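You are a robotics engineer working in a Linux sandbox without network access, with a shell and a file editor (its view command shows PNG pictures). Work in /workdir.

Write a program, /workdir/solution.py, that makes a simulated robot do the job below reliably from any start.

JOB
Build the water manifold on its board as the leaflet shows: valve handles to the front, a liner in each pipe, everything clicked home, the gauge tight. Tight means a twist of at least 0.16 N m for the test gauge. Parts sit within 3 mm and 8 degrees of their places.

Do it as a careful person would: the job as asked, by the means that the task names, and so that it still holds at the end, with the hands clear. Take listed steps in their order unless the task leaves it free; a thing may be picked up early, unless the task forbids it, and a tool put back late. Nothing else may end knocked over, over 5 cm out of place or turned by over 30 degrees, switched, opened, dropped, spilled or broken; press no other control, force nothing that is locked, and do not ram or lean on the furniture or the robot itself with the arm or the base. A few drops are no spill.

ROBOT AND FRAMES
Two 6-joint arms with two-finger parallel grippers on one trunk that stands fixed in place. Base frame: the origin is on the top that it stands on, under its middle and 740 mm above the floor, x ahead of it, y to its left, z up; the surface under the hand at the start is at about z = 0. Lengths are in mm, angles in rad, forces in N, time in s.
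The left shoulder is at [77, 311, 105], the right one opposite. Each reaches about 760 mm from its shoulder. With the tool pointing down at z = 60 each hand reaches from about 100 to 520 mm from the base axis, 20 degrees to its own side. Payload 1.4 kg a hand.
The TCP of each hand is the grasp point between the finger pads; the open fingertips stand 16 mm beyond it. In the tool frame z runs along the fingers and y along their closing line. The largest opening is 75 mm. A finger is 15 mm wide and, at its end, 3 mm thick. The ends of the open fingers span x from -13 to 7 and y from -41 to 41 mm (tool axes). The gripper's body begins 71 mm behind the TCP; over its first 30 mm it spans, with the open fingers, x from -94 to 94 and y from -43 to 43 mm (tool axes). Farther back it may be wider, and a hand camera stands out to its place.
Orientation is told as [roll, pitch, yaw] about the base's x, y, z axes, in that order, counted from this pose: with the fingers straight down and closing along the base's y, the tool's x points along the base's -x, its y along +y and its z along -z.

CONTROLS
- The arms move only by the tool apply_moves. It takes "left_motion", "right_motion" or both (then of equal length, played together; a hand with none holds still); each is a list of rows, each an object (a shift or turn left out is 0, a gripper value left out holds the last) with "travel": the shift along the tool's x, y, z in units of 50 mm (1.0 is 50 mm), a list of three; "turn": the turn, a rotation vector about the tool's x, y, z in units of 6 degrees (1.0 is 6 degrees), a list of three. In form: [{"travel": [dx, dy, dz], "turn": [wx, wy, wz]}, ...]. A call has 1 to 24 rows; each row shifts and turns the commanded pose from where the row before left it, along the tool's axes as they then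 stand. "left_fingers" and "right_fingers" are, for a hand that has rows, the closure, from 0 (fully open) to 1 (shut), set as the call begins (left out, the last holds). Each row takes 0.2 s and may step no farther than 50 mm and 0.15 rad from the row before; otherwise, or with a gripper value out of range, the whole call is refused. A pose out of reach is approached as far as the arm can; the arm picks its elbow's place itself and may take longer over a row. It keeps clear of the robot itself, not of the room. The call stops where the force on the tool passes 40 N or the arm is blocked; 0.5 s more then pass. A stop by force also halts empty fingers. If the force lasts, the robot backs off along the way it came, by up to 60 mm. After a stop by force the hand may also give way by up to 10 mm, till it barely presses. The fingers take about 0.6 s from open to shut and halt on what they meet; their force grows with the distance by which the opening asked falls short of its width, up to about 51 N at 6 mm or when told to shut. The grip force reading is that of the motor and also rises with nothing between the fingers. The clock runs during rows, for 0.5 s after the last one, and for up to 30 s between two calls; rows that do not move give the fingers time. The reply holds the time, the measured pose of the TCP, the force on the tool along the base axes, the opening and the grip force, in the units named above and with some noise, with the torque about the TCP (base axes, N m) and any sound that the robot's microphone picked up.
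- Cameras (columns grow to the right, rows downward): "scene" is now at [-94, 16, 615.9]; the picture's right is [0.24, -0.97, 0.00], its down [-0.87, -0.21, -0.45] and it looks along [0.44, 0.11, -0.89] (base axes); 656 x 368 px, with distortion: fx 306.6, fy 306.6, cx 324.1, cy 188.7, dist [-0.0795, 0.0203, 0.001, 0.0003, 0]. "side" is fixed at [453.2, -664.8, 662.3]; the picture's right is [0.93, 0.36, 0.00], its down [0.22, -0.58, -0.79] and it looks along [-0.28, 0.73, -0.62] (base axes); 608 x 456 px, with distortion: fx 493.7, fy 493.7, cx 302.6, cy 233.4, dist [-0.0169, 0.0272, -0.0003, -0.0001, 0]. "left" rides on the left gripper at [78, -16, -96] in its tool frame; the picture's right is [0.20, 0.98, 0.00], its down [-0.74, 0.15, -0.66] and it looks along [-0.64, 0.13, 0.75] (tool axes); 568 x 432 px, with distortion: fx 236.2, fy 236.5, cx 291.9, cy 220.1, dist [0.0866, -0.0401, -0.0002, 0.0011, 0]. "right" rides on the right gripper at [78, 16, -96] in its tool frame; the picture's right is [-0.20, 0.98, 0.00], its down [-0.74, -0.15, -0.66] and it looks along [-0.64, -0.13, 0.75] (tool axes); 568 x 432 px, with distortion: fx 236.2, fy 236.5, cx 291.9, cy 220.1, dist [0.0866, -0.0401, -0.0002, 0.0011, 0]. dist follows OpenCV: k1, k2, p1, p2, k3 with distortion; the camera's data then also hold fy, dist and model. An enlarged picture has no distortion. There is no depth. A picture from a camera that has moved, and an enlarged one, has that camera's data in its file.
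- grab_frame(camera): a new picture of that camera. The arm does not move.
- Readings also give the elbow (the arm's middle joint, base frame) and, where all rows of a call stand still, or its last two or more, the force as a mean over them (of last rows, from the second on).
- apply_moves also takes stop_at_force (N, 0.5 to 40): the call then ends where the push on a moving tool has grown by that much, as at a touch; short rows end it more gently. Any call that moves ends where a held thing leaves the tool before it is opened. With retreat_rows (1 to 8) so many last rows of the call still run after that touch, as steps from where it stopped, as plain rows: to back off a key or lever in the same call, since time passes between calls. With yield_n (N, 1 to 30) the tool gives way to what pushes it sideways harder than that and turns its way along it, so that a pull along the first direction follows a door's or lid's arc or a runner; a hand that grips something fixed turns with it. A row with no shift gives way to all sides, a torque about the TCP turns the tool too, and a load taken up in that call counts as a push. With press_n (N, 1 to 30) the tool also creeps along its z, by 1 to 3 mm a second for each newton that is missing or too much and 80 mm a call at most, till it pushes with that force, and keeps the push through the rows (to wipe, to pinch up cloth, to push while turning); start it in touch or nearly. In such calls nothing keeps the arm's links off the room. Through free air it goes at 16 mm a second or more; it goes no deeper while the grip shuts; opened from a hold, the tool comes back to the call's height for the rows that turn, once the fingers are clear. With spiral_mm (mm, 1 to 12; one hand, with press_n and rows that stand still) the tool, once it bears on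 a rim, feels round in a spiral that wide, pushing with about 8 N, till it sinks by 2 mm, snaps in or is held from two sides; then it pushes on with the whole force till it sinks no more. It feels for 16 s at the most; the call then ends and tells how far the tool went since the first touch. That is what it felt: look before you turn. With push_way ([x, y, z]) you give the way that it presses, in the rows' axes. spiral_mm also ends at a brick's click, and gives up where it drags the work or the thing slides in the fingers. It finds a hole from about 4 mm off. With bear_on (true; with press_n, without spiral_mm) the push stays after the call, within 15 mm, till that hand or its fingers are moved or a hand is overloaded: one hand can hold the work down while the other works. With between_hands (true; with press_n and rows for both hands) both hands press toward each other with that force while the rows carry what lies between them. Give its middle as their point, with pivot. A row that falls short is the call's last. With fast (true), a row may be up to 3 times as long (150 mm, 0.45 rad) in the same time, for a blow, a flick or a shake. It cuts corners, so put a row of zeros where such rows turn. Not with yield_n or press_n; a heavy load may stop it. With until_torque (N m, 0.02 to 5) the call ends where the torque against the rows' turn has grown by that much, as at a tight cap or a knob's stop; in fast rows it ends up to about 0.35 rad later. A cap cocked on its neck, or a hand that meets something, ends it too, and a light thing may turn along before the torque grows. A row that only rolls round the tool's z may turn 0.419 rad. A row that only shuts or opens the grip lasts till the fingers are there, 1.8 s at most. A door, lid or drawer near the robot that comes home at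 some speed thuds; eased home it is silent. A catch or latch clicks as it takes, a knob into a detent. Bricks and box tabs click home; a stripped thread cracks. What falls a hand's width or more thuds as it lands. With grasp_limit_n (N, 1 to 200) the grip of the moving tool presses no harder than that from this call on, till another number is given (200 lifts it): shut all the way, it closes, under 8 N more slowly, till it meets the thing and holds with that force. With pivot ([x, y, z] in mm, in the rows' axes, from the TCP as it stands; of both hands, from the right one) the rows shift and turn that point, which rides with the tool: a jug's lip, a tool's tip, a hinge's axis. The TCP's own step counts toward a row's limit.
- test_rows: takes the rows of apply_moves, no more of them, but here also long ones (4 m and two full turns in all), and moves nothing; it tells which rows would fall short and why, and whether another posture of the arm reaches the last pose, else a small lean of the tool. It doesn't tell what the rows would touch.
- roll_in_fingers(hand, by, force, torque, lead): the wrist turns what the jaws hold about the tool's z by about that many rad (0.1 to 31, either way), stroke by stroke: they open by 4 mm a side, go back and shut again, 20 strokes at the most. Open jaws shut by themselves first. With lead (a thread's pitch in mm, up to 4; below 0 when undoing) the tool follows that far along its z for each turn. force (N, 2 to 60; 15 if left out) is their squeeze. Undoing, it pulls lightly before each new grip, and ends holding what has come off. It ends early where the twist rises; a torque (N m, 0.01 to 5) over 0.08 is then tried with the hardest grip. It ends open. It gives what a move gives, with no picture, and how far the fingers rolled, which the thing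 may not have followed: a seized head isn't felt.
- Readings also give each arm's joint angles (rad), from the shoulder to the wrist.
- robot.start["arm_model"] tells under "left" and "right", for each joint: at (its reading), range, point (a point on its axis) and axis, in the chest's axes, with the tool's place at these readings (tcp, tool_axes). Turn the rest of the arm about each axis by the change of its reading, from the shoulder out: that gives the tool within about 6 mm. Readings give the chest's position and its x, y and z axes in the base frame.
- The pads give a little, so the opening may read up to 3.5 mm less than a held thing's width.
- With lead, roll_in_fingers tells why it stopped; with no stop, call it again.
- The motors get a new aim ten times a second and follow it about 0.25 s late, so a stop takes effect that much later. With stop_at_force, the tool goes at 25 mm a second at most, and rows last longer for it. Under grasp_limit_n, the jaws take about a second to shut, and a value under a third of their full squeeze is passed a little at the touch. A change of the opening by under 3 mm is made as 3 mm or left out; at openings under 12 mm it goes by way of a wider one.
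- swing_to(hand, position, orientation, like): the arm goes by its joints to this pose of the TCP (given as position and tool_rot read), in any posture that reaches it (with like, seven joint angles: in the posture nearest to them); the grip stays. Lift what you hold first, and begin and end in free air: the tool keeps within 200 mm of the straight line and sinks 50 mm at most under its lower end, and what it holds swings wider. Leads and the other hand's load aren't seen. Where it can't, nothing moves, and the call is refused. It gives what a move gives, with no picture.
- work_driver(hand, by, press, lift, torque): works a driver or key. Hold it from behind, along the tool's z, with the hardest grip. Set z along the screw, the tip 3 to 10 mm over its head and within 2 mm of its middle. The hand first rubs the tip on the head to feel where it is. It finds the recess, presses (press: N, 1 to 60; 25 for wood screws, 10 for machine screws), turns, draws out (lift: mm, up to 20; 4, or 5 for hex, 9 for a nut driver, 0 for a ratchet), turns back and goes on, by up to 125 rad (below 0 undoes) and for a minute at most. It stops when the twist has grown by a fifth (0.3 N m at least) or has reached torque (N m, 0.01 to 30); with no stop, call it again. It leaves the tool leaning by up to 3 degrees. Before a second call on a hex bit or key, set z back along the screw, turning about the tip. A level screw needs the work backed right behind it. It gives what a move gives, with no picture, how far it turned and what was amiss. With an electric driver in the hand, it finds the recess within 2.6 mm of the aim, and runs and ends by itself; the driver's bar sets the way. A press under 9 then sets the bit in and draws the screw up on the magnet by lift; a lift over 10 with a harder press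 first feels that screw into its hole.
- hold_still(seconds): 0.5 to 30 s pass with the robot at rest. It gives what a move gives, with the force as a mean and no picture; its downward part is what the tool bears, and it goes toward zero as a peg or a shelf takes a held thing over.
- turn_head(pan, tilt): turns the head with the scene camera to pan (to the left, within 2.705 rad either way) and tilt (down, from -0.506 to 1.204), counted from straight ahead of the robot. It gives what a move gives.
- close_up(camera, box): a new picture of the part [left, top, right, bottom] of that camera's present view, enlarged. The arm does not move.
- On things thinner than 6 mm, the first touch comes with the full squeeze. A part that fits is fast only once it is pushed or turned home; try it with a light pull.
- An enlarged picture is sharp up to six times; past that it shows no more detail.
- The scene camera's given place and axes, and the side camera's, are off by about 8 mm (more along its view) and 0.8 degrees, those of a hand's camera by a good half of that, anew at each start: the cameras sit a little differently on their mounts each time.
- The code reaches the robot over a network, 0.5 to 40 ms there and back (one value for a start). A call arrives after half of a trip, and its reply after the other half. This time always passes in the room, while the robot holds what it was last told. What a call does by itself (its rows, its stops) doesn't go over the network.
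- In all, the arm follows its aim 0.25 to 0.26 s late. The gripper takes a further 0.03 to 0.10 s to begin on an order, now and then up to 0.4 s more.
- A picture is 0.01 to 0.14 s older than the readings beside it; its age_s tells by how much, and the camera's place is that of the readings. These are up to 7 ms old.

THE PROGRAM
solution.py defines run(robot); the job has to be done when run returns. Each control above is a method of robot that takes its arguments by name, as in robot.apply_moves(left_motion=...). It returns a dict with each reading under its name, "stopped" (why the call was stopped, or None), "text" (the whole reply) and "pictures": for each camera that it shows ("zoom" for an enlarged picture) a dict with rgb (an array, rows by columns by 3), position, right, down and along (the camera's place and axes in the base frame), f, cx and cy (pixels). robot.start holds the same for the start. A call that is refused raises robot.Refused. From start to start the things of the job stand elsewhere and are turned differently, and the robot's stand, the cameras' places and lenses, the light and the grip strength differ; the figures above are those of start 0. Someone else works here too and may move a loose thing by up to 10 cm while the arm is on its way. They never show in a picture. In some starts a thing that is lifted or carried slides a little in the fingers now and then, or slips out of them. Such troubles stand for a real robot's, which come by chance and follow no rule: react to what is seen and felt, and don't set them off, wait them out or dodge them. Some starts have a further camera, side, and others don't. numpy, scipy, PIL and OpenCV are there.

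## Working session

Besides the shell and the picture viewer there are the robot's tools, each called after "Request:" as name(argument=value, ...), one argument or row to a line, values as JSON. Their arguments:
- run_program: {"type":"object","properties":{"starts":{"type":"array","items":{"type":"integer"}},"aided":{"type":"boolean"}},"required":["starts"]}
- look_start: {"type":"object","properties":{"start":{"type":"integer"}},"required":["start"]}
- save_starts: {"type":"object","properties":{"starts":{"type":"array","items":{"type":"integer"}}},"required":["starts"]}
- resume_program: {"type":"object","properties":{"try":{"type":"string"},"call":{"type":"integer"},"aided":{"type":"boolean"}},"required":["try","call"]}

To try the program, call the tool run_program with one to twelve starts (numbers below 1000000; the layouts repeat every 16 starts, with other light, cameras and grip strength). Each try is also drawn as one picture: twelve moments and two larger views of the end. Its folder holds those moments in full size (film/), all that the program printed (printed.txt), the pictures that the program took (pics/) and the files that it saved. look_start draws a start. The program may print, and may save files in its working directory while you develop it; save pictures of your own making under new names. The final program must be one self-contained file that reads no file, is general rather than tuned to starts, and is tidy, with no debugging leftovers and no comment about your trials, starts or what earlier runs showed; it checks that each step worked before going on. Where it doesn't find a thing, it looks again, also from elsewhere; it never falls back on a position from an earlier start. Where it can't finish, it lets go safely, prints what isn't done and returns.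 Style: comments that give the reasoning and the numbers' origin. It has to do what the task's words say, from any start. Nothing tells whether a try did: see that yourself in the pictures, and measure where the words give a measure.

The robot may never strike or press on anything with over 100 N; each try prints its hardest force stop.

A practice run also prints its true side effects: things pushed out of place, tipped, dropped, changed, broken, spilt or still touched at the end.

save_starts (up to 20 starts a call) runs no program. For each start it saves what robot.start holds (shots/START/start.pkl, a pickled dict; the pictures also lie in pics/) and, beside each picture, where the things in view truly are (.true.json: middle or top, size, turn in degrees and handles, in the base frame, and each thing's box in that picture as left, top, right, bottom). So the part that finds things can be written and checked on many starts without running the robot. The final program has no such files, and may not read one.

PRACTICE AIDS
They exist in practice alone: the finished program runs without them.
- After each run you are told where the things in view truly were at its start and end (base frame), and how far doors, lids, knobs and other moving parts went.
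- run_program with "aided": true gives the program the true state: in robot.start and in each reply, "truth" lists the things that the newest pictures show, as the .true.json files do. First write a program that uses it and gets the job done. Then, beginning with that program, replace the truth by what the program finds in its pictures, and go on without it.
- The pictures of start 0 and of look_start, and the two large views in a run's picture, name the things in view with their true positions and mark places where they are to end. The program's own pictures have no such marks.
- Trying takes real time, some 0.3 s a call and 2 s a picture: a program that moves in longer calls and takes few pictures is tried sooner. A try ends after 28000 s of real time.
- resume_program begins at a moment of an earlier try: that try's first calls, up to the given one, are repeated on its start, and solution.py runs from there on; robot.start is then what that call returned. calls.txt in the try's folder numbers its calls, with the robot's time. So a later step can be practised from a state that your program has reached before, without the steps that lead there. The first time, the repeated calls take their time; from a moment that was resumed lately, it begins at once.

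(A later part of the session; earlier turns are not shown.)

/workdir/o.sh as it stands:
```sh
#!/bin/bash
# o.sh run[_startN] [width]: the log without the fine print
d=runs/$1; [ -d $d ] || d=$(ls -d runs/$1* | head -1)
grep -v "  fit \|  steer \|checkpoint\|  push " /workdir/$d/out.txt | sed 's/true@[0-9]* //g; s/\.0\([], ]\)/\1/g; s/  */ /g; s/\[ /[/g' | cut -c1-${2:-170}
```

```bash
cd /workdir; for s in 1 2; do echo "=== $s"; grep -v "  fit \|  steer \|checkpoint\|  push \| sight \| cross \| lowered\| pressed 1\| heard: snap$" runs/034_start$s/out.txt | sed 's/true@.*//; s/\.0\([], ]\)/\1/g; s/  */ /g; s/\[ /[/g' | cut -c1-130; done
```

```text
=== 1
 13 18 plan bar left 1.76 pitch 0 board 
 16 51 plan bar left 0.95 pitch 0 board 
 23 60 picked bar width 25.7 hold [0.1 0.8 1.9 0.5 -0.4 0.1]
 45 81 HOME bar off [0.5 0.5 0.3 -3.1 -1.9 0. ] 
 45 81 plan first clamp left 1.38 pitch 5 board 
 47 86 plan first clamp left 1.31 pitch 0 board 
 54 94 picked first clamp width 23.1 hold [-0.3 -0. 0.6 0.3 -0.2 -0.1]
 77 116 HOME first clamp off [-0.1 -0.1 1.3 0.5 1. -0. ] 
 77 116 plan second clamp left 1.13 pitch 0 board 
 79 119 plan second clamp left 1.10 pitch 0 board 
 86 127 picked second clamp width 23.1 hold [-0.5 0. 0.8 0.2 0. -0.2]
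123 162 HOME second clamp off [-0. -0. 1.1 -1.4 -0. -0. ] 
123 162 plan gauge left 0.37 pitch 0 bar 
125 168 plan gauge left 0.38 pitch 0 bar 
132 176 picked gauge width 48.6 hold [0.6 -0.2 -16.1 -0.1 -0.9 -0. ]
199 318 HOME gauge off [0. -0.1 0.5 -1.4 1.2 0. ] 
199 318 plan red valve left 0.49 pitch 0 bar 
201 324 plan red valve left 0.49 pitch 0 bar 
208 332 picked red valve width 25.3 hold [1.2 0.2 0.4 0.3 -0.5 -3.6]
231 356 HOME red valve off [0.2 0.5 -1. 9. 7.3 26.7] 
231 356 plan blue valve left 0.62 pitch 0 bar 
233 360 plan blue valve left 0.63 pitch 0 bar 
240 368 picked blue valve width 25.3 hold [2. -0.1 0.6 -0.1 -0.2 -0.9]
263 392 HOME blue valve off [0.4 0.1 -0.5 11.4 15.1 19.9] 
263 392 plan white valve left 0.65 pitch 0 bar 
265 396 plan white valve left 0.65 pitch 0 bar 
272 404 picked white valve width 25.3 hold [1.9 0. 1.2 0.1 -0.6 -0.9]
295 429 HOME white valve off [0.4 -0.4 0.9 -0.7 14.9 -5. ] 
295 429 plan orange valve left 0.61 pitch 0 bar 
297 434 plan orange valve left 0.61 pitch 0 bar 
304 441 picked orange valve width 25.3 hold [1.5 -0.1 0.3 -0.2 -0.7 -1.1]
328 468 HOME orange valve off [0.4 0.3 0.4 14.6 20.2 17.7] 
328 468 plan red pipe left 2.65 pitch 35 red valve 
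330 472 plan red pipe left 2.96 pitch 35 red valve 
337 479 picked red pipe width 14.7 hold [-2.1 2.7 2.3 0.9 1.1 -0. ]
361 504 HOME red pipe off [-0.4 0.1 0.9 -5.8 2.1 0. ] 
361 504 plan blue pipe right 6.69 pitch 50 blue valve 
366 523 plan blue pipe right 2.19 pitch 30 blue valve 
373 531 picked blue pipe width 14.3 hold [-0.8 0.4 1.5 0.3 0.4 0. ]
405 562 HOME blue pipe off [-0.1 -0.2 -0. -10.4 17.4 0. ] 
405 562 plan white pipe right 1.06 pitch 25 white valve 
407 566 plan white pipe right 1.06 pitch 25 white valve 
414 573 picked white pipe width 14.7 hold [-0.4 -0.1 0.1 0.4 -0.8 0. ]
439 597 HOME white pipe off [-0.4 -0.5 1.6 7.1 -10.3 0. ] 
439 597 plan orange pipe right 0.85 pitch 20 orange valve 
441 601 plan orange pipe right 0.85 pitch 20 orange valve 
448 608 picked orange pipe width 14.3 hold [-0.9 -0.2 0.8 0.1 -0.7 -0. ]
468 628 HOME orange pipe off [0.4 0. 0.2 -5.9 -12.5 0. ] 
468 628 plan red liner right 4.68 pitch 45 red pipe 
470 632 plan red liner right 4.69 pitch 45 red pipe 
480 642 picked red liner width 13.6 hold [-0.1 1.4 0.4 1.8 2.8 0. ]
480 642 aim ('red pipe', np.float64(0.75), 0)
482 646 aim ('red pipe', np.float64(0.75), 0)
485 648 aim ('red pipe', np.float64(0.75), 0)
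499 660 HOME red liner off [0.1 -0.4 0.3 2.9 1.7 0. ] 
499 660 plan blue liner right 3.06 pitch 35 blue pipe 
501 664 plan blue liner right 3.04 pitch 35 blue pipe 
508 671 picked blue liner width 13.6 hold [-0.1 2.9 1.3 8.7 0.8 0.2]
508 671 aim ('blue pipe', np.float64(0.5), 15)
510 675 aim ('blue pipe', np.float64(0.5), 0)
514 678 aim ('blue pipe', np.float64(0.5), 0)
528 690 HOME blue liner off [0. 0. 0.2 -1. 0.5 -0. ] 
528 690 plan white liner right 2.25 pitch 25 white pipe 
530 695 plan white liner right 2.27 pitch 25 white pipe 
540 704 picked white liner width 13.6 hold [1. 0.4 -0.4 0.4 0.1 0. ]
542 708 aim ('white pipe', np.float64(0.75), 0)
546 712 aim ('white pipe', np.float64(0.0), 0)
560 724 HOME white liner off [0.1 0. 0.1 -1. 6.3 0. ] 
560 724 plan orange liner right 2.01 pitch 25 orange pipe 
562 728 plan orange liner right 2.01 pitch 25 orange pipe 
571 736 picked orange liner width 14.1 hold [1.1 0.3 -0.3 0.2 0. 0. ]
573 740 aim None
573 740 PRINT Trying again: the orange liner has shifted in the fingers.
574 742 aim None
576 748 aim None
576 748 PRINT Trying again: the orange liner has shifted in the fingers.
589 769 plan orange liner right 1.92 pitch 25 orange pipe 
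592 771 plan orange liner right 1.80 pitch 25 orange pipe 
599 783 picked orange liner width 14.1 hold [0.8 3.7 1.2 2.1 -0.1 0.1]
601 786 aim ('orange pipe', np.float64(0.5), 0)
617 800 HOME orange liner off [0.1 -0. 0.1 -4.8 2.2 -0. ] 
617 800 plan red cap left 5.03 pitch 45 red pipe 
617 800 PRINT Trying again: the right arm has no free way.
619 805 plan red cap left 5.03 pitch 45 red pipe 
619 805 PRINT Trying again: the right arm has no free way.
621 809 plan red cap left 5.03 pitch 45 red pipe 
627 837 plan red cap left 4.23 pitch 45 red pipe 
634 845 picked red cap width 24 hold [-0.1 1.3 -2.7 4.1 1.1 0. ]
653 867 NOT HOME red cap off [0.2 -0.2 1.7 1.2 0.6 -0. ] 
653 867 plan red cap left 6.28 pitch 50 red pipe 
655 869 plan red cap left 6.30 pitch 50 red pipe 
660 873 picked red cap width 23.8 hold [0.3 -0.2 0.3 -0.3 0. -0. ]
670 883 HOME red cap off [0.2 -0.2 0.5 1.3 0.4 -0. ] 
670 883 plan blue cap left 2.08 pitch 20 blue pipe 
672 887 plan blue cap left 2.08 pitch 20 blue pipe 
674 890 >> apply_moves left hand out of reach, approached as far as the arm can: row 4 (row 4: the arm would meet the robot's body
675 891 >> apply_moves left hand out of reach, approached as far as the arm can: row 2 (row 2: the arm would meet the robot's body
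676 892 >> apply_moves left hand out of reach, approached as far as the arm can: row 2 (row 2: the arm would meet the robot's body
677 893 >> apply_moves left hand out of reach, approached as far as the arm can: row 2 (row 2: the arm would meet the robot's body
678 894 >> apply_moves left hand out of reach, approached as far as the arm can: row 2 (row 2: the arm would meet the robot's body
679 895 >> apply_moves left hand out of reach, approached as far as the arm can: row 2 (row 2: the arm would meet the robot's body
682 897 >> apply_moves left hand out of reach, approached as far as the arm can: row 2 (row 2: the arm can't take that pose from t
685 899 picked blue cap width 23.8 hold [0.2 0.5 -15. -0.5 -0.5 -0. ]
710 925 HOME blue cap off [0.2 -0.9 -0. -5.9 -5.4 -0. ] 
710 925 plan white cap left 2.77 pitch 30 white pipe 
712 929 plan white cap left 2.65 pitch 30 white pipe 
719 937 picked white cap width 23.8 hold [1. -1.7 0.4 -0.4 -0.2 0. ]
740 959 HOME white cap off [0. -0.1 0.4 -2. 2.4 -0. ] 
740 959 plan orange cap left 1.39 pitch 15 orange pipe 
742 963 plan orange cap left 1.39 pitch 15 orange pipe 
749 970 picked orange cap width 24 hold [0.7 -1.1 2.3 -0.6 -0.2 0. ]
772 994 HOME orange cap off [-0. -0.7 -0.5 -9.2 -2.2 0. ] 
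774 1004 PRINT The manifold is built.
774 1004 END cpu 140
=== 2
 13 19 plan bar left 1.80 pitch 0 board 
 16 52 plan bar left 1.02 pitch 0 board 
 23 60 picked bar width 25.6 hold [0.2 0.3 1.3 0.3 -0.2 0. ]
 43 81 HOME bar off [0.1 0.4 -0. -3.8 0.9 0. ] 
 43 81 plan first clamp left 2.12 pitch 0 board 
 45 85 plan first clamp left 1.65 pitch 0 board 
 52 94 picked first clamp width 23.2 hold [1.9 0. 1.2 -0.2 0.1 -0.1]
 74 114 HOME first clamp off [-0.1 -0. 1.1 -0.9 0.2 0. ] 
 74 114 plan second clamp left 1.12 pitch 0 board 
 76 117 plan second clamp left 1.12 pitch 0 board 
 83 125 picked second clamp width 23.2 hold [-0. -0. -1. 0.2 0. -0.1]
118 160 HOME second clamp off [0.1 -0.1 1.1 -2.5 1.6 0. ] 
118 160 plan gauge left 0.91 pitch 0 bar 
120 166 plan gauge left 0.93 pitch 0 bar 
127 174 picked gauge width 48.8 hold [-0.8 0.4 2. 0.2 0.4 -0. ]
193 316 HOME gauge off [0.1 -0. -0. -0.8 0.2 -0. ] 
193 316 plan red valve left 0.39 pitch 5 bar 
195 321 plan red valve left 0.40 pitch 5 bar 
202 329 picked red valve width 25.2 hold [-0.3 0.7 1. 0.6 -0.3 -0.6]
243 368 >> apply_moves stops so far: 1, the hardest at 40 N | stopped in row 2 (left hand): the force on the tool passed its limit
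243 368 pressed 0
244 369 >> apply_moves stops so far: 1, the hardest at 40 N
245 370 >> apply_moves stops so far: 1, the hardest at 40 N
246 371 >> apply_moves stops so far: 1, the hardest at 40 N
247 372 >> apply_moves stops so far: 1, the hardest at 40 N
248 372 NOT HOME red valve off [-0.3 0. 0.9 -2.7 -19.7 -10.5] 
248 372 plan red valve left 0.44 pitch 5 bar 
249 374 >> swing_to stops so far: 1, the hardest at 40 N
250 375 >> apply_moves stops so far: 1, the hardest at 40 N
252 375 plan red valve left 0.51 pitch 5 bar 
253 383 >> apply_moves stops so far: 1, the hardest at 40 N
254 384 >> apply_moves stops so far: 1, the hardest at 40 N
255 385 >> apply_moves stops so far: 1, the hardest at 40 N
256 386 >> apply_moves stops so far: 1, the hardest at 40 N
257 387 >> apply_moves stops so far: 1, the hardest at 40 N
258 388 >> apply_moves stops so far: 1, the hardest at 40 N
259 388 picked red valve width 25.2 hold [0.8 -0.3 -1.1 -0.4 0.6 1.2]
260 390 >> apply_moves stops so far: 1, the hardest at 40 N
262 392 >> apply_moves stops so far: 1, the hardest at 40 N
264 393 >> apply_moves stops so far: 1, the hardest at 40 N
265 394 >> apply_moves stops so far: 1, the hardest at 40 N
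266 395 >> apply_moves stops so far: 1, the hardest at 40 N
267 395 >> apply_moves stops so far: 1, the hardest at 40 N
268 396 >> apply_moves stops so far: 1, the hardest at 40 N
269 397 >> apply_moves stops so far: 1, the hardest at 40 N
270 398 >> apply_moves stops so far: 1, the hardest at 40 N
272 400 >> apply_moves stops so far: 1, the hardest at 40 N
273 401 >> apply_moves stops so far: 1, the hardest at 40 N
274 402 >> apply_moves stops so far: 1, the hardest at 40 N
275 403 >> apply_moves stops so far: 1, the hardest at 40 N
276 404 >> apply_moves stops so far: 1, the hardest at 40 N
277 405 >> apply_moves heard: snap | stops so far: 1, the hardest at 40 N
278 406 >> apply_moves stops so far: 1, the hardest at 40 N
279 407 >> apply_moves stops so far: 1, the hardest at 40 N
280 408 >> apply_moves stops so far: 1, the hardest at 40 N
281 409 >> apply_moves stops so far: 1, the hardest at 40 N
282 410 >> apply_moves stops so far: 1, the hardest at 40 N
283 410 HOME red valve off [0.3 0.5 -1.3 12.9 14. -29.7] 
283 410 plan blue valve left 0.78 pitch 0 bar 
284 414 >> apply_moves stops so far: 1, the hardest at 40 N
285 414 plan blue valve left 0.75 pitch 0 bar 
286 416 >> apply_moves stops so far: 1, the hardest at 40 N
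287 417 >> apply_moves stops so far: 1, the hardest at 40 N
288 418 >> apply_moves stops so far: 1, the hardest at 40 N
289 419 >> apply_moves stops so far: 1, the hardest at 40 N
290 421 >> apply_moves stops so far: 1, the hardest at 40 N
291 422 >> apply_moves stops so far: 1, the hardest at 40 N
292 422 picked blue valve width 25.2 hold [-0.8 0.6 1.7 0.6 -0. -2.6]
293 428 >> apply_moves stops so far: 1, the hardest at 40 N
295 430 >> apply_moves stops so far: 1, the hardest at 40 N
297 431 >> apply_moves stops so far: 1, the hardest at 40 N
298 432 >> apply_moves stops so far: 1, the hardest at 40 N
299 433 >> apply_moves stops so far: 1, the hardest at 40 N
300 434 >> apply_moves stops so far: 1, the hardest at 40 N
302 436 >> apply_moves stops so far: 1, the hardest at 40 N
303 437 >> apply_moves stops so far: 1, the hardest at 40 N
304 438 >> apply_moves stops so far: 1, the hardest at 40 N
305 439 >> apply_moves stops so far: 1, the hardest at 40 N
306 440 >> apply_moves stops so far: 1, the hardest at 40 N
307 441 >> apply_moves heard: snap | stops so far: 1, the hardest at 40 N
308 442 >> apply_moves stops so far: 1, the hardest at 40 N
309 444 >> apply_moves stops so far: 1, the hardest at 40 N
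310 444 >> apply_moves stops so far: 1, the hardest at 40 N
311 445 >> apply_moves stops so far: 1, the hardest at 40 N
312 446 >> apply_moves stops so far: 1, the hardest at 40 N
313 446 HOME blue valve off [0.2 0.2 -1.1 2.6 6.4 17.8] 
313 446 plan white valve left 0.74 pitch 5 bar 
314 450 >> apply_moves stops so far: 1, the hardest at 40 N
315 450 plan white valve left 0.77 pitch 5 bar 
316 453 >> apply_moves stops so far: 1, the hardest at 40 N
317 454 >> apply_moves stops so far: 1, the hardest at 40 N
318 455 >> apply_moves stops so far: 1, the hardest at 40 N
319 456 >> apply_moves stops so far: 1, the hardest at 40 N
320 457 >> apply_moves stops so far: 1, the hardest at 40 N
321 459 >> apply_moves stops so far: 1, the hardest at 40 N
322 459 picked white valve width 25.2 hold [0.9 -0. 1.6 0. -1.2 -3.6]
323 464 >> apply_moves stops so far: 1, the hardest at 40 N
325 465 >> apply_moves stops so far: 1, the hardest at 40 N
327 467 >> apply_moves stops so far: 1, the hardest at 40 N
328 467 >> apply_moves stops so far: 1, the hardest at 40 N
329 468 >> apply_moves stops so far: 1, the hardest at 40 N
330 469 >> apply_moves stops so far: 1, the hardest at 40 N
331 470 >> apply_moves stops so far: 1, the hardest at 40 N
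332 471 >> apply_moves stops so far: 1, the hardest at 40 N
333 472 >> apply_moves stops so far: 1, the hardest at 40 N
335 474 >> apply_moves stops so far: 1, the hardest at 40 N
336 475 >> apply_moves stops so far: 1, the hardest at 40 N
337 476 >> apply_moves stops so far: 1, the hardest at 40 N
338 477 >> apply_moves stops so far: 1, the hardest at 40 N
339 478 >> apply_moves heard: snap | stops so far: 1, the hardest at 40 N
340 479 >> apply_moves stops so far: 1, the hardest at 40 N
341 480 >> apply_moves stops so far: 1, the hardest at 40 N
342 481 >> apply_moves stops so far: 1, the hardest at 40 N
343 482 >> apply_moves stops so far: 1, the hardest at 40 N
344 483 >> apply_moves stops so far: 1, the hardest at 40 N
345 483 HOME white valve off [0.2 -0.2 -0.3 -6. 3.6 -1.7] 
345 483 plan orange valve left 0.97 pitch 5 bar 
346 488 >> apply_moves stops so far: 1, the hardest at 40 N
347 488 plan orange valve left 0.97 pitch 5 bar 
348 490 >> apply_moves stops so far: 1, the hardest at 40 N
349 491 >> apply_moves stops so far: 1, the hardest at 40 N
350 492 >> apply_moves stops so far: 1, the hardest at 40 N
351 493 >> apply_moves stops so far: 1, the hardest at 40 N
352 495 >> apply_moves stops so far: 1, the hardest at 40 N
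353 496 >> apply_moves stops so far: 1, the hardest at 40 N
354 496 picked orange valve width 25.2 hold [-0.9 0.3 0.4 0.3 0.1 -1. ]
355 502 >> apply_moves stops so far: 1, the hardest at 40 N
357 504 >> apply_moves stops so far: 1, the hardest at 40 N
359 505 >> apply_moves stops so far: 1, the hardest at 40 N
360 506 >> apply_moves stops so far: 1, the hardest at 40 N
361 506 >> apply_moves stops so far: 1, the hardest at 40 N
362 507 >> apply_moves stops so far: 1, the hardest at 40 N
363 508 >> apply_moves stops so far: 1, the hardest at 40 N
364 509 >> apply_moves stops so far: 1, the hardest at 40 N
365 510 >> apply_moves stops so far: 1, the hardest at 40 N
367 512 >> apply_moves stops so far: 1, the hardest at 40 N
368 513 >> apply_moves stops so far: 1, the hardest at 40 N
369 514 >> apply_moves stops so far: 1, the hardest at 40 N
370 515 >> apply_moves stops so far: 1, the hardest at 40 N
< truncated lines 257-320 >
...e valve 
440 594 >> apply_moves stops so far: 1, the hardest at 40 N
441 594 plan blue pipe left 1.14 pitch 15 blue valve 
442 595 >> apply_moves stops so far: 1, the hardest at 40 N
443 596 >> apply_moves stops so far: 1, the hardest at 40 N
444 597 >> apply_moves stops so far: 1, the hardest at 40 N
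445 598 >> apply_moves stops so far: 1, the hardest at 40 N
446 598 picked blue pipe width 14.8 hold [-0.7 1.5 -0.1 0.3 0.1 -0. ]
447 600 >> apply_moves stops so far: 1, the hardest at 40 N
448 601 >> apply_moves stops so far: 1, the hardest at 40 N
449 602 >> apply_moves stops so far: 1, the hardest at 40 N
450 603 >> apply_moves stops so far: 1, the hardest at 40 N
451 604 >> apply_moves stops so far: 1, the hardest at 40 N
452 605 >> apply_moves heard: snap | stops so far: 1, the hardest at 40 N
453 606 >> apply_moves stops so far: 1, the hardest at 40 N
454 607 >> apply_moves stops so far: 1, the hardest at 40 N
455 608 >> apply_moves stops so far: 1, the hardest at 40 N
456 609 >> apply_moves stops so far: 1, the hardest at 40 N
457 610 >> apply_moves stops so far: 1, the hardest at 40 N
458 610 HOME blue pipe off [-0.4 -0. 0.5 3.3 6.2 -0. ] 
458 610 plan white pipe left 1.27 pitch 25 white valve 
459 614 >> apply_moves stops so far: 1, the hardest at 40 N
460 614 plan white pipe left 1.28 pitch 25 white valve 
461 615 >> apply_moves stops so far: 1, the hardest at 40 N
462 616 >> apply_moves stops so far: 1, the hardest at 40 N
463 617 >> apply_moves stops so far: 1, the hardest at 40 N
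464 618 >> apply_moves stops so far: 1, the hardest at 40 N
465 620 >> apply_moves stops so far: 1, the hardest at 40 N
466 621 >> apply_moves stops so far: 1, the hardest at 40 N
467 621 picked white pipe width 14.4 hold [-0.3 0.9 -0. -0.3 -0.9 0. ]
468 624 >> apply_moves stops so far: 1, the hardest at 40 N
470 626 >> apply_moves stops so far: 1, the hardest at 40 N
471 626 >> apply_moves stops so far: 1, the hardest at 40 N
472 627 >> apply_moves stops so far: 1, the hardest at 40 N
475 629 >> apply_moves stops so far: 1, the hardest at 40 N
476 630 >> apply_moves stops so far: 1, the hardest at 40 N
477 632 >> apply_moves stops so far: 1, the hardest at 40 N
479 633 >> apply_moves stops so far: 1, the hardest at 40 N
480 634 >> apply_moves stops so far: 1, the hardest at 40 N
481 636 >> apply_moves stops so far: 1, the hardest at 40 N
482 637 >> apply_moves stops so far: 1, the hardest at 40 N
483 638 >> apply_moves stops so far: 1, the hardest at 40 N
484 638 >> apply_moves stops so far: 1, the hardest at 40 N
485 640 >> apply_moves stops so far: 1, the hardest at 40 N
486 640 >> apply_moves heard: snap | stops so far: 1, the hardest at 40 N
487 642 >> apply_moves stops so far: 1, the hardest at 40 N
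488 643 >> apply_moves stops so far: 1, the hardest at 40 N
489 644 >> apply_moves stops so far: 1, the hardest at 40 N
490 645 >> apply_moves stops so far: 1, the hardest at 40 N
491 646 >> apply_moves stops so far: 1, the hardest at 40 N
492 646 HOME white pipe off [-0.4 0.3 2. -15.5 -18.7 0. ] 
492 646 plan orange pipe left 2.94 pitch 40 orange valve 
493 650 >> apply_moves stops so far: 1, the hardest at 40 N
494 650 plan orange pipe left 2.93 pitch 40 orange valve 
495 651 >> apply_moves stops so far: 1, the hardest at 40 N
496 652 >> apply_moves stops so far: 1, the hardest at 40 N
497 654 >> apply_moves stops so far: 1, the hardest at 40 N
498 654 >> apply_moves stops so far: 1, the hardest at 40 N
499 655 >> apply_moves stops so far: 1, the hardest at 40 N
500 657 >> apply_moves stops so far: 1, the hardest at 40 N
501 658 >> apply_moves stops so far: 1, the hardest at 40 N
502 658 picked orange pipe width 14.8 hold [-0.3 0.7 -0. -0.3 -0.1 -0. ]
503 661 >> apply_moves stops so far: 1, the hardest at 40 N
505 663 >> apply_moves stops so far: 1, the hardest at 40 N
506 664 >> apply_moves stops so far: 1, the hardest at 40 N
509 666 >> apply_moves stops so far: 1, the hardest at 40 N
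510 667 >> apply_moves stops so far: 1, the hardest at 40 N
511 667 >> apply_moves stops so far: 1, the hardest at 40 N
512 668 >> apply_moves stops so far: 1, the hardest at 40 N
513 670 >> apply_moves stops so far: 1, the hardest at 40 N
515 671 >> apply_moves stops so far: 1, the hardest at 40 N
516 672 >> apply_moves stops so far: 1, the hardest at 40 N
517 674 >> apply_moves stops so far: 1, the hardest at 40 N
518 675 >> apply_moves stops so far: 1, the hardest at 40 N
519 676 >> apply_moves stops so far: 1, the hardest at 40 N
520 677 >> apply_moves stops so far: 1, the hardest at 40 N
521 678 >> apply_moves stops so far: 1, the hardest at 40 N
522 678 NOT HOME orange pipe off [-0.5 0.5 0.5 -0.1 1.2 0. ] 
522 678 plan orange pipe left 0.78 pitch 15 orange valve 
523 680 >> apply_moves stops so far: 1, the hardest at 40 N
524 680 plan orange pipe left 0.81 pitch 15 orange valve 
525 682 >> apply_moves stops so far: 1, the hardest at 40 N
526 683 >> apply_moves stops so far: 1, the hardest at 40 N
527 684 >> apply_moves stops so far: 1, the hardest at 40 N
528 685 >> apply_moves stops so far: 1, the hardest at 40 N
529 685 picked orange pipe width 14.8 hold [0.7 -2. 1.3 -2. -1. -0. ]
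530 687 >> apply_moves stops so far: 1, the hardest at 40 N
531 688 >> apply_moves stops so far: 1, the hardest at 40 N
532 689 >> apply_moves stops so far: 1, the hardest at 40 N
533 690 >> apply_moves stops so far: 1, the hardest at 40 N
534 691 >> apply_moves heard: snap | stops so far: 1, the hardest at 40 N
535 692 >> apply_moves stops so far: 1, the hardest at 40 N
536 693 >> apply_moves stops so far: 1, the hardest at 40 N
537 694 >> apply_moves stops so far: 1, the hardest at 40 N
538 695 >> apply_moves stops so far: 1, the hardest at 40 N
539 696 >> apply_moves stops so far: 1, the hardest at 40 N
540 696 HOME orange pipe off [0. -0.1 -1. -10.6 -5.9 -0. ] 
540 696 plan red liner left 2.02 pitch 20 red pipe 
541 700 >> apply_moves stops so far: 1, the hardest at 40 N
542 700 plan red liner left 1.89 pitch 20 red pipe 
543 702 >> apply_moves stops so far: 1, the hardest at 40 N
544 703 >> apply_moves stops so far: 1, the hardest at 40 N
545 704 >> apply_moves stops so far: 1, the hardest at 40 N
546 705 >> apply_moves stops so far: 1, the hardest at 40 N
547 706 >> apply_moves stops so far: 1, the hardest at 40 N
548 706 >> apply_moves stops so far: 1, the hardest at 40 N
549 707 >> apply_moves stops so far: 1, the hardest at 40 N
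550 709 >> apply_moves stops so far: 1, the hardest at 40 N
551 710 >> apply_moves stops so far: 1, the hardest at 40 N
552 710 picked red liner width 13.6 hold [1. -4.1 2. -7.1 -0.5 0.6]
552 710 aim ('red pipe', np.float64(0.5), 0)
553 715 >> apply_moves stops so far: 1, the hardest at 40 N
554 715 aim ('red pipe', np.float64(0.25), 0)
555 717 >> apply_moves stops so far: 1, the hardest at 40 N
557 717 aim ('red pipe', np.float64(0.75), 0)
558 719 >> apply_moves stops so far: 1, the hardest at 40 N
559 720 >> apply_moves stops so far: 1, the hardest at 40 N
560 720 >> apply_moves stops so far: 1, the hardest at 40 N
561 721 >> apply_moves stops so far: 1, the hardest at 40 N
562 722 >> apply_moves stops so far: 1, the hardest at 40 N
563 724 >> apply_moves stops so far: 1, the hardest at 40 N
565 725 >> apply_moves stops so far: 1, the hardest at 40 N
566 726 >> apply_moves stops so far: 1, the hardest at 40 N
567 727 >> apply_moves stops so far: 1, the hardest at 40 N
568 728 >> apply_moves stops so far: 1, the hardest at 40 N
569 729 >> apply_moves stops so far: 1, the hardest at 40 N
570 729 HOME red liner off [0.2 -0.1 0.9 4.9 4. -0. ] 
570 729 plan blue liner left 1.79 pitch 20 blue pipe 
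571 733 >> apply_moves stops so far: 1, the hardest at 40 N
572 733 plan blue liner left 1.75 pitch 20 blue pipe 
573 735 >> apply_moves stops so far: 1, the hardest at 40 N
574 736 >> apply_moves stops so far: 1, the hardest at 40 N
575 738 >> apply_moves stops so far: 1, the hardest at 40 N
576 738 >> apply_moves stops so far: 1, the hardest at 40 N
577 739 >> apply_moves stops so far: 1, the hardest at 40 N
578 740 >> apply_moves stops so far: 1, the hardest at 40 N
579 742 >> apply_moves stops so far: 1, the hardest at 40 N
580 742 picked blue liner width 13.6 hold [-0.1 -1.5 0.4 -1.5 2.6 -0.1]
581 746 >> apply_moves stops so far: 1, the hardest at 40 N
583 748 >> apply_moves stops so far: 1, the hardest at 40 N
584 748 >> apply_moves stops so far: 1, the hardest at 40 N
587 750 >> apply_moves stops so far: 1, the hardest at 40 N
588 751 >> apply_moves stops so far: 1, the hardest at 40 N
589 752 >> apply_moves stops so far: 1, the hardest at 40 N
590 752 >> apply_moves stops so far: 1, the hardest at 40 N
591 754 >> apply_moves stops so far: 1, the hardest at 40 N
592 755 >> apply_moves stops so far: 1, the hardest at 40 N
594 756 >> apply_moves stops so far: 1, the hardest at 40 N
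595 757 >> apply_moves stops so far: 1, the hardest at 40 N
596 758 >> apply_moves stops so far: 1, the hardest at 40 N
597 759 >> apply_moves stops so far: 1, the hardest at 40 N
598 760 >> apply_moves stops so far: 1, the hardest at 40 N
599 760 HOME blue liner off [0.1 -0.1 0.1 3.1 2.8 -0. ] 
599 760 plan white liner left 1.91 pitch 20 white pipe 
600 764 >> apply_moves stops so far: 1, the hardest at 40 N
601 764 plan white liner left 1.89 pitch 20 white pipe 
602 766 >> apply_moves stops so far: 1, the hardest at 40 N
603 767 >> apply_moves stops so far: 1, the hardest at 40 N
604 768 >> apply_moves stops so far: 1, the hardest at 40 N
605 769 >> apply_moves stops so far: 1, the hardest at 40 N
606 770 >> apply_moves stops so far: 1, the hardest at 40 N
607 771 >> apply_moves stops so far: 1, the hardest at 40 N
608 772 >> apply_moves stops so far: 1, the hardest at 40 N
609 773 >> apply_moves stops so far: 1, the hardest at 40 N
610 773 picked white liner width 13.2 hold [-1.5 -1.6 0.5 -4.2 5.7 -0.7]
611 777 >> apply_moves stops so far: 1, the hardest at 40 N
613 779 >> apply_moves stops so far: 1, the hardest at 40 N
616 781 >> apply_moves stops so far: 1, the hardest at 40 N
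617 782 >> apply_moves stops so far: 1, the hardest at 40 N
618 782 >> apply_moves stops so far: 1, the hardest at 40 N
619 783 >> apply_moves stops so far: 1, the hardest at 40 N
620 785 >> apply_moves stops so far: 1, the hardest at 40 N
622 786 >> apply_moves stops so far: 1, the hardest at 40 N
623 787 >> apply_moves stops so far: 1, the hardest at 40 N
624 788 >> apply_moves stops so far: 1, the hardest at 40 N
625 789 >> apply_moves stops so far: 1, the hardest at 40 N
626 790 >> apply_moves stops so far: 1, the hardest at 40 N
627 790 HOME white liner off [0.2 -0.2 -0.1 4.4 5.3 -0. ] 
627 790 plan orange liner left 2.61 pitch 30 orange pipe 
628 794 >> apply_moves stops so far: 1, the hardest at 40 N
629 794 plan orange liner left 2.61 pitch 30 orange pipe 
630 796 >> apply_moves stops so far: 1, the hardest at 40 N
631 797 >> apply_moves stops so far: 1, the hardest at 40 N
632 798 >> apply_moves stops so far: 1, the hardest at 40 N
633 799 >> apply_moves stops so far: 1, the hardest at 40 N
634 800 >> apply_moves stops so far: 1, the hardest at 40 N
635 801 >> apply_moves stops so far: 1, the hardest at 40 N
636 802 >> apply_moves stops so far: 1, the hardest at 40 N
637 802 picked orange liner width 13.6 hold [1.7 -2.5 2.9 -5.2 -3.8 -0.1]
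638 806 >> apply_moves stops so far: 1, the hardest at 40 N
640 808 >> apply_moves stops so far: 1, the hardest at 40 N
641 808 >> apply_moves stops so far: 1, the hardest at 40 N
643 808 aim ('orange pipe', np.float64(0.0), 0)
644 810 >> apply_moves stops so far: 1, the hardest at 40 N
645 811 >> apply_moves stops so far: 1, the hardest at 40 N
646 812 >> apply_moves stops so far: 1, the hardest at 40 N
647 813 >> apply_moves stops so far: 1, the hardest at 40 N
649 815 >> apply_moves stops so far: 1, the hardest at 40 N
650 816 >> apply_moves stops so far: 1, the hardest at 40 N
651 817 >> apply_moves stops so far: 1, the hardest at 40 N
652 818 >> apply_moves stops so far: 1, the hardest at 40 N
653 819 >> apply_moves stops so far: 1, the hardest at 40 N
654 819 NOT HOME orange liner off [0.1 0.2 1.6 -0.3 2.4 -0. ] 
654 819 PRINT Trying again: no grasp takes the orange liner to its place.
655 820 >> apply_moves stops so far: 1, the hardest at 40 N
656 821 >> apply_moves stops so far: 1, the hardest at 40 N
656 821 PRINT Trying again: no grasp takes the orange liner to its place.
657 822 >> apply_moves stops so far: 1, the hardest at 40 N
658 822 >> apply_moves stops so far: 1, the hardest at 40 N
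658 822 PRINT Trying again: no grasp takes the orange liner to its place.
659 823 >> apply_moves stops so far: 1, the hardest at 40 N
660 824 >> apply_moves stops so far: 1, the hardest at 40 N
660 824 PRINT Trying again: no grasp takes the orange liner to its place.
661 825 >> apply_moves stops so far: 1, the hardest at 40 N
662 826 >> apply_moves stops so far: 1, the hardest at 40 N
662 826 PRINT Trying again: no grasp takes the orange liner to its place.
663 827 >> apply_moves stops so far: 1, the hardest at 40 N
664 828 >> apply_moves stops so far: 1, the hardest at 40 N
664 828 PRINT Trying again: no grasp takes the orange liner to its place.
665 828 >> apply_moves stops so far: 1, the hardest at 40 N
666 829 >> apply_moves stops so far: 1, the hardest at 40 N
666 829 PRINT Trying again: no grasp takes the orange liner to its place.
667 830 >> apply_moves stops so far: 1, the hardest at 40 N
668 831 >> apply_moves stops so far: 1, the hardest at 40 N
668 831 PRINT Trying again: no grasp takes the orange liner to its place.
669 832 >> apply_moves stops so far: 1, the hardest at 40 N
670 832 >> apply_moves stops so far: 1, the hardest at 40 N
670 832 PRINT Trying again: no grasp takes the orange liner to its place.
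671 834 >> apply_moves stops so far: 1, the hardest at 40 N
672 834 >> apply_moves stops so far: 1, the hardest at 40 N
672 834 PRINT Trying again: no grasp takes the orange liner to its place.
673 835 >> apply_moves stops so far: 1, the hardest at 40 N
674 836 >> apply_moves stops so far: 1, the hardest at 40 N
674 836 PRINT Trying again: no grasp takes the orange liner to its place.
675 837 >> apply_moves stops so far: 1, the hardest at 40 N
676 838 >> apply_moves stops so far: 1, the hardest at 40 N
676 838 PRINT Trying again: no grasp takes the orange liner to its place.
677 838 >> apply_moves stops so far: 1, the hardest at 40 N
678 839 >> apply_moves stops so far: 1, the hardest at 40 N
678 839 PRINT Trying again: no grasp takes the orange liner to its place.
679 840 >> apply_moves stops so far: 1, the hardest at 40 N
680 841 >> apply_moves stops so far: 1, the hardest at 40 N
680 841 PRINT Stopping: the orange liner could not be fitted.
681 847 >> apply_moves stops so far: 1, the hardest at 40 N
682 851 >> apply_moves stops so far: 1, the hardest at 40 N
682 851 PRINT Not fitted: orange liner, red cap, blue cap, white cap, orange cap.
682 851 END cpu 120
```

```bash
cd /workdir && for s in 9; do echo "=== $s"; ./o.sh 034_start$s 150 | head -70; done
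```

```text
=== 9
 29 73 plan bar right 1.70 pitch 0 board [350, -65, 26] yaw -97 tilt 0 z [0, 51] est [347.2 -59.9 25.1]
 32 84 plan bar right 0.89 pitch 0 board [350, -65, 26] yaw -97 tilt 0 z [0, 51] est [347.7 -60.4 25. ]
 39 92 picked bar width 25.8 hold [0.1 -0.4 1.1 0.2 -0.1 -0.1]
 41 94 sight off [0.2 -0.4 49.3 -4.8 4.9 6.7] hold [0.3 -0.2 0.8 0.2 -0.2 -0. ] [255, -56, 104] yaw -90 tilt 1 z [77, 131] est [252.7 -50.9 104.4]
 43 96 sight off [0.2 0.6 30.9 6.5 -5.1 -4.2] hold [0.3 -0.2 0.8 0.3 -0.3 -0. ] [255, -55, 86] yaw -90 tilt 0 z [60, 112] est [252.3 -50.2 86. ]
 55 107 sight off [0.4 0.1 13.5 -1.5 -4.9 -1.8] hold [0.4 -0.2 0.8 0.2 -0.4 -0.2] [255, -55, 68] yaw -90 tilt 0 z [42, 95] est [252.6 -50.6 68.6]
 58 111 lowered off [1.1 0.7 0.4 3.5 -5.6 -2. ]
 63 115 HOME bar off [0.4 0.4 0.7 -0.2 -1.4 -0. ] [255, -55, 56] yaw -90 tilt 0 z [30, 81] est [253. -50.8 55.9]
 63 115 plan first clamp left 1.96 pitch 0 board [278, 261, 9] yaw -107 tilt 0 z [0, 18] est [275.3 263.4 8.5]
 68 135 plan first clamp left 1.01 pitch 0 board [278, 261, 9] yaw -107 tilt 0 z [0, 18] est [274.9 264.7 8.5]
 75 143 picked first clamp width 23.1 hold [1. -0. 1.9 -0.1 0.7 0.1]
 77 146 sight off [4. 6.3 40. -15.3 6.6 -7. ] hold [1. -0.1 2. -0.1 0.7 0.1] [259, 114, 105] yaw -90 tilt 1 z [95, 114] est [255.9 118.2 104.5]
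 80 148 sight off [0.5 0.7 15.8 -4.5 3.6 -10.5] hold [0.8 -0.1 1.8 -0.1 0.8 -0.1] [255, 109, 81] yaw -90 tilt 0 z [72, 90] est [252.4 112.6 80.3]
 84 152 sight off [0.5 0.4 1.2 -2.1 5.1 -0.7] hold [0.4 -0.2 1.3 -0. 1.2 -0.2] [255, 108, 67] yaw -90 tilt 1 z [57, 76] est [252.4 112.3 65.8]
 85 154 lowered off [1.1 -0.2 0.6 3. 5.3 0.5]
 91 160 >> apply_moves heard: snap
 92 161 pressed 1
 97 165 HOME first clamp off [0. 0. 1. 1.1 -0.1 -0. ] [255, 108, 65] yaw -90 tilt 0 z [56, 74] est [251.9 112. 65.7]
 97 165 plan second clamp left 6.50 pitch 5 table [371, 218, 9] yaw -89 tilt 0 z [0, 18] est [368.1 222.2 8.5]
 99 171 plan second clamp left 6.50 pitch 5 table [371, 218, 9] yaw -89 tilt 0 z [0, 18] est [367.8 222.3 8.5]
106 182 picked second clamp width 23.1 hold [-0.9 0. 1.6 0.2 -0.6 0. ]
108 186 sight off [4.6 1.5 39.1 10.9 -8.2 11.5] hold [-1.1 0. 0.4 0.4 -1.8 0.1] [128, 48, 47] yaw -180 tilt 1 z [38, 57] est [124.5 51.6 47.6]
114 194 lowered off [0.3 -3. 5.9 -0.8 -10.1 3.4]
118 198 plan second clamp left 9.11 pitch 0 table [124, 45, 9] yaw 180 tilt 0 z [0, 18] est [120. 50. 8.5]
120 202 plan second clamp left 9.11 pitch 0 table [124, 45, 9] yaw 180 tilt 0 z [0, 18] est [119.7 48.6 8.5]
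127 212 picked second clamp width 23.1 hold [0.1 0. 2.7 -0.2 0.6 -0.1]
129 215 sight off [1. 2. 44.5 -1.8 -2.7 3.2] hold [0.2 -0. 2.8 -0.4 0.5 -0. ] [144, -103, 52] yaw 180 tilt 0 z [43, 61] est [140.9 -98. 53. ]
136 224 lowered off [-1.2 -1.2 1.5 1.1 7.9 -0.1]
140 229 plan second clamp left 8.22 pitch 0 table [142, -105, 9] yaw 180 tilt 0 z [0, 18] est [140. -100. 8.5]
142 232 plan second clamp left 7.70 pitch 0 table [142, -105, 9] yaw 180 tilt 0 z [0, 18] est [138.9 -100.5 8.5]
149 243 picked second clamp width 23.1 hold [0.7 0. 0.6 -0.2 0.4 -0. ]
151 245 sight off [1.2 0. 41.2 -0.8 -6.6 -2.3] hold [0.8 -0. 0.7 -0.4 0.3 -0. ] [125, 46, 49] yaw 180 tilt 1 z [40, 59] est [121.1 50. 49.7]
158 254 lowered off [-0.2 0. 0.6 -1. 6. -1.2]
162 258 plan second clamp left 9.08 pitch 0 table [124, 46, 9] yaw 180 tilt 0 z [0, 18] est [120. 50. 8.5]
164 262 plan second clamp left 9.08 pitch 0 table [124, 46, 9] yaw 180 tilt 0 z [0, 18] est [120.3 50.3 8.5]
171 272 picked second clamp width 23.1 hold [-0.7 0. 2. -0.1 0.7 0.2]
173 274 sight off [2.3 0.3 42.4 -3.3 9. -2.2] hold [-0.6 0. 2.1 -0.3 0.6 0.2] [145, -104, 51] yaw 180 tilt 0 z [41, 60] est [142.3 -99.6 50.9]
180 283 lowered off [-0.6 -1. 0.6 -1.1 6.3 -1. ]
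184 287 plan second clamp left 8.00 pitch 0 table [142, -105, 9] yaw 179 tilt 0 z [0, 18] est [140. -100. 8.5]
186 291 plan second clamp left 7.91 pitch 0 table [142, -105, 9] yaw 179 tilt 0 z [0, 18] est [138.9 -100.5 8.5]
193 301 picked second clamp width 23.1 hold [0.4 -0. 1.1 -0.2 0.1 -0.2]
195 304 sight off [-0.6 -0.5 42.2 -0.2 -8. -8.1] hold [0.6 -0. 1.3 -0.4 0. -0.2] [123, -5, 50] yaw 179 tilt 1 z [41, 60] est [119.4 -0.6 50.7]
202 312 lowered off [-0. -1.8 1. -0.3 1.6 -0.1]
206 317 plan second clamp left 7.01 pitch 5 table [125, -5, 9] yaw 179 tilt 0 z [0, 18] est [120. 0. 8.5]
208 320 plan second clamp left 7.01 pitch 5 table [125, -5, 9] yaw 179 tilt 0 z [0, 18] est [120.5 -1.2 8.5]
215 330 picked second clamp width 23.1 hold [0.1 0. 1.5 -0.2 0.4 0. ]
217 333 sight off [0.7 1. 43.7 -8. 4.2 -7.6] hold [0. -0. 1.3 -0.3 0.6 0. ] [145, 96, 52] yaw -91 tilt 0 z [43, 61] est [140.7 100.9 52.2]
224 342 lowered off [0.2 -0.3 0.1 6.7 2.4 2.5]
228 346 plan second clamp left 6.76 pitch 5 table [145, 97, 9] yaw -90 tilt 0 z [0, 18] est [140. 100. 8.5]
230 349 plan second clamp left 6.81 pitch 5 table [145, 97, 9] yaw -90 tilt 0 z [0, 18] est [141. 101.2 8.5]
238 360 picked second clamp width 23.1 hold [-0.9 0.1 0.8 0.1 -0.5 0. ]
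240 363 sight off [2.1 1.5 43.6 8. 9.2 9. ] hold [-1. 0.1 1. 0.3 -0.2 0. ] [145, -103, 52] yaw -180 tilt 1 z [43, 62] est [142.1 -98.6 52.1]
247 372 lowered off [-0.4 -1. 0.5 0.2 -1.3 1. ]
251 376 plan second clamp left 7.70 pitch 0 table [142, -105, 9] yaw 179 tilt 0 z [0, 18] est [140. -100. 8.5]
253 380 plan second clamp left 7.84 pitch 0 table [142, -105, 9] yaw 179 tilt 0 z [0, 18] est [138.8 -100.8 8.5]
260 389 picked second clamp width 23.1 hold [0.3 0. 0. -0.2 0.3 -0.1]
262 391 sight off [0.7 -0.2 42.6 -8.5 6.2 -8.8] hold [0.4 0. 0. -0.4 0.4 -0.2] [124, -4, 51] yaw 179 tilt 0 z [42, 60] est [120.6 -0.1 51.1]
269 401 lowered off [-0.2 -0.3 0.4 -1.5 12.7 -0.4]
273 405 plan second clamp left 7.02 pitch 5 table [124, -4, 9] yaw 179 tilt 0 z [0, 18] est [120. 0. 8.5]
275 408 plan second clamp left 7.02 pitch 5 table [124, -4, 9] yaw 179 tilt 0 z [0, 18] est [120.2 0.4 8.5]
282 417 picked second clamp width 23.1 hold [-0.1 -0. -0.8 -0.3 0.1 -0. ]
284 421 sight off [-1.1 -0. 44.2 -3.8 3.1 -11.5] hold [-0.1 -0. -0.9 -0.4 0.4 -0.1] [143, 95, 53] yaw -91 tilt 0 z [44, 62] est [138.9 99.9 52.7]
291 430 lowered off [0.8 -0.9 0.4 6.7 2.2 1.7]
295 434 plan second clamp left 6.76 pitch 5 table [146, 95, 9] yaw -90 tilt 0 z [0, 18] est [140. 100. 8.5]
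297 438 plan second clamp left 6.83 pitch 5 table [146, 95, 9] yaw -90 tilt 0 z [0, 18] est [141.4 99.9 8.5]
304 449 picked second clamp width 23.1 hold [-0.8 0.1 1.6 0.1 -0.2 0.1]
306 453 sight off [0.2 1.2 43. 14.7 5.2 5.5] hold [-0.9 0.1 1.8 0.3 -0.1 0.1] [143, -103, 52] yaw 150 tilt 1 z [43, 62] est [140. -98.7 51.5]
313 462 lowered off [-2.1 -1.9 -0.3 3.3 -4.3 -2.7]
317 466 plan second clamp left 6.67 pitch 0 table [140, -106, 9] yaw 149 tilt 0 z [0, 18] est [140. -100. 8.5]
319 470 plan second clamp left 6.55 pitch 0 table [140, -106, 9] yaw 149 tilt 0 z [0, 18] est [137. -101.6 8.5]
```

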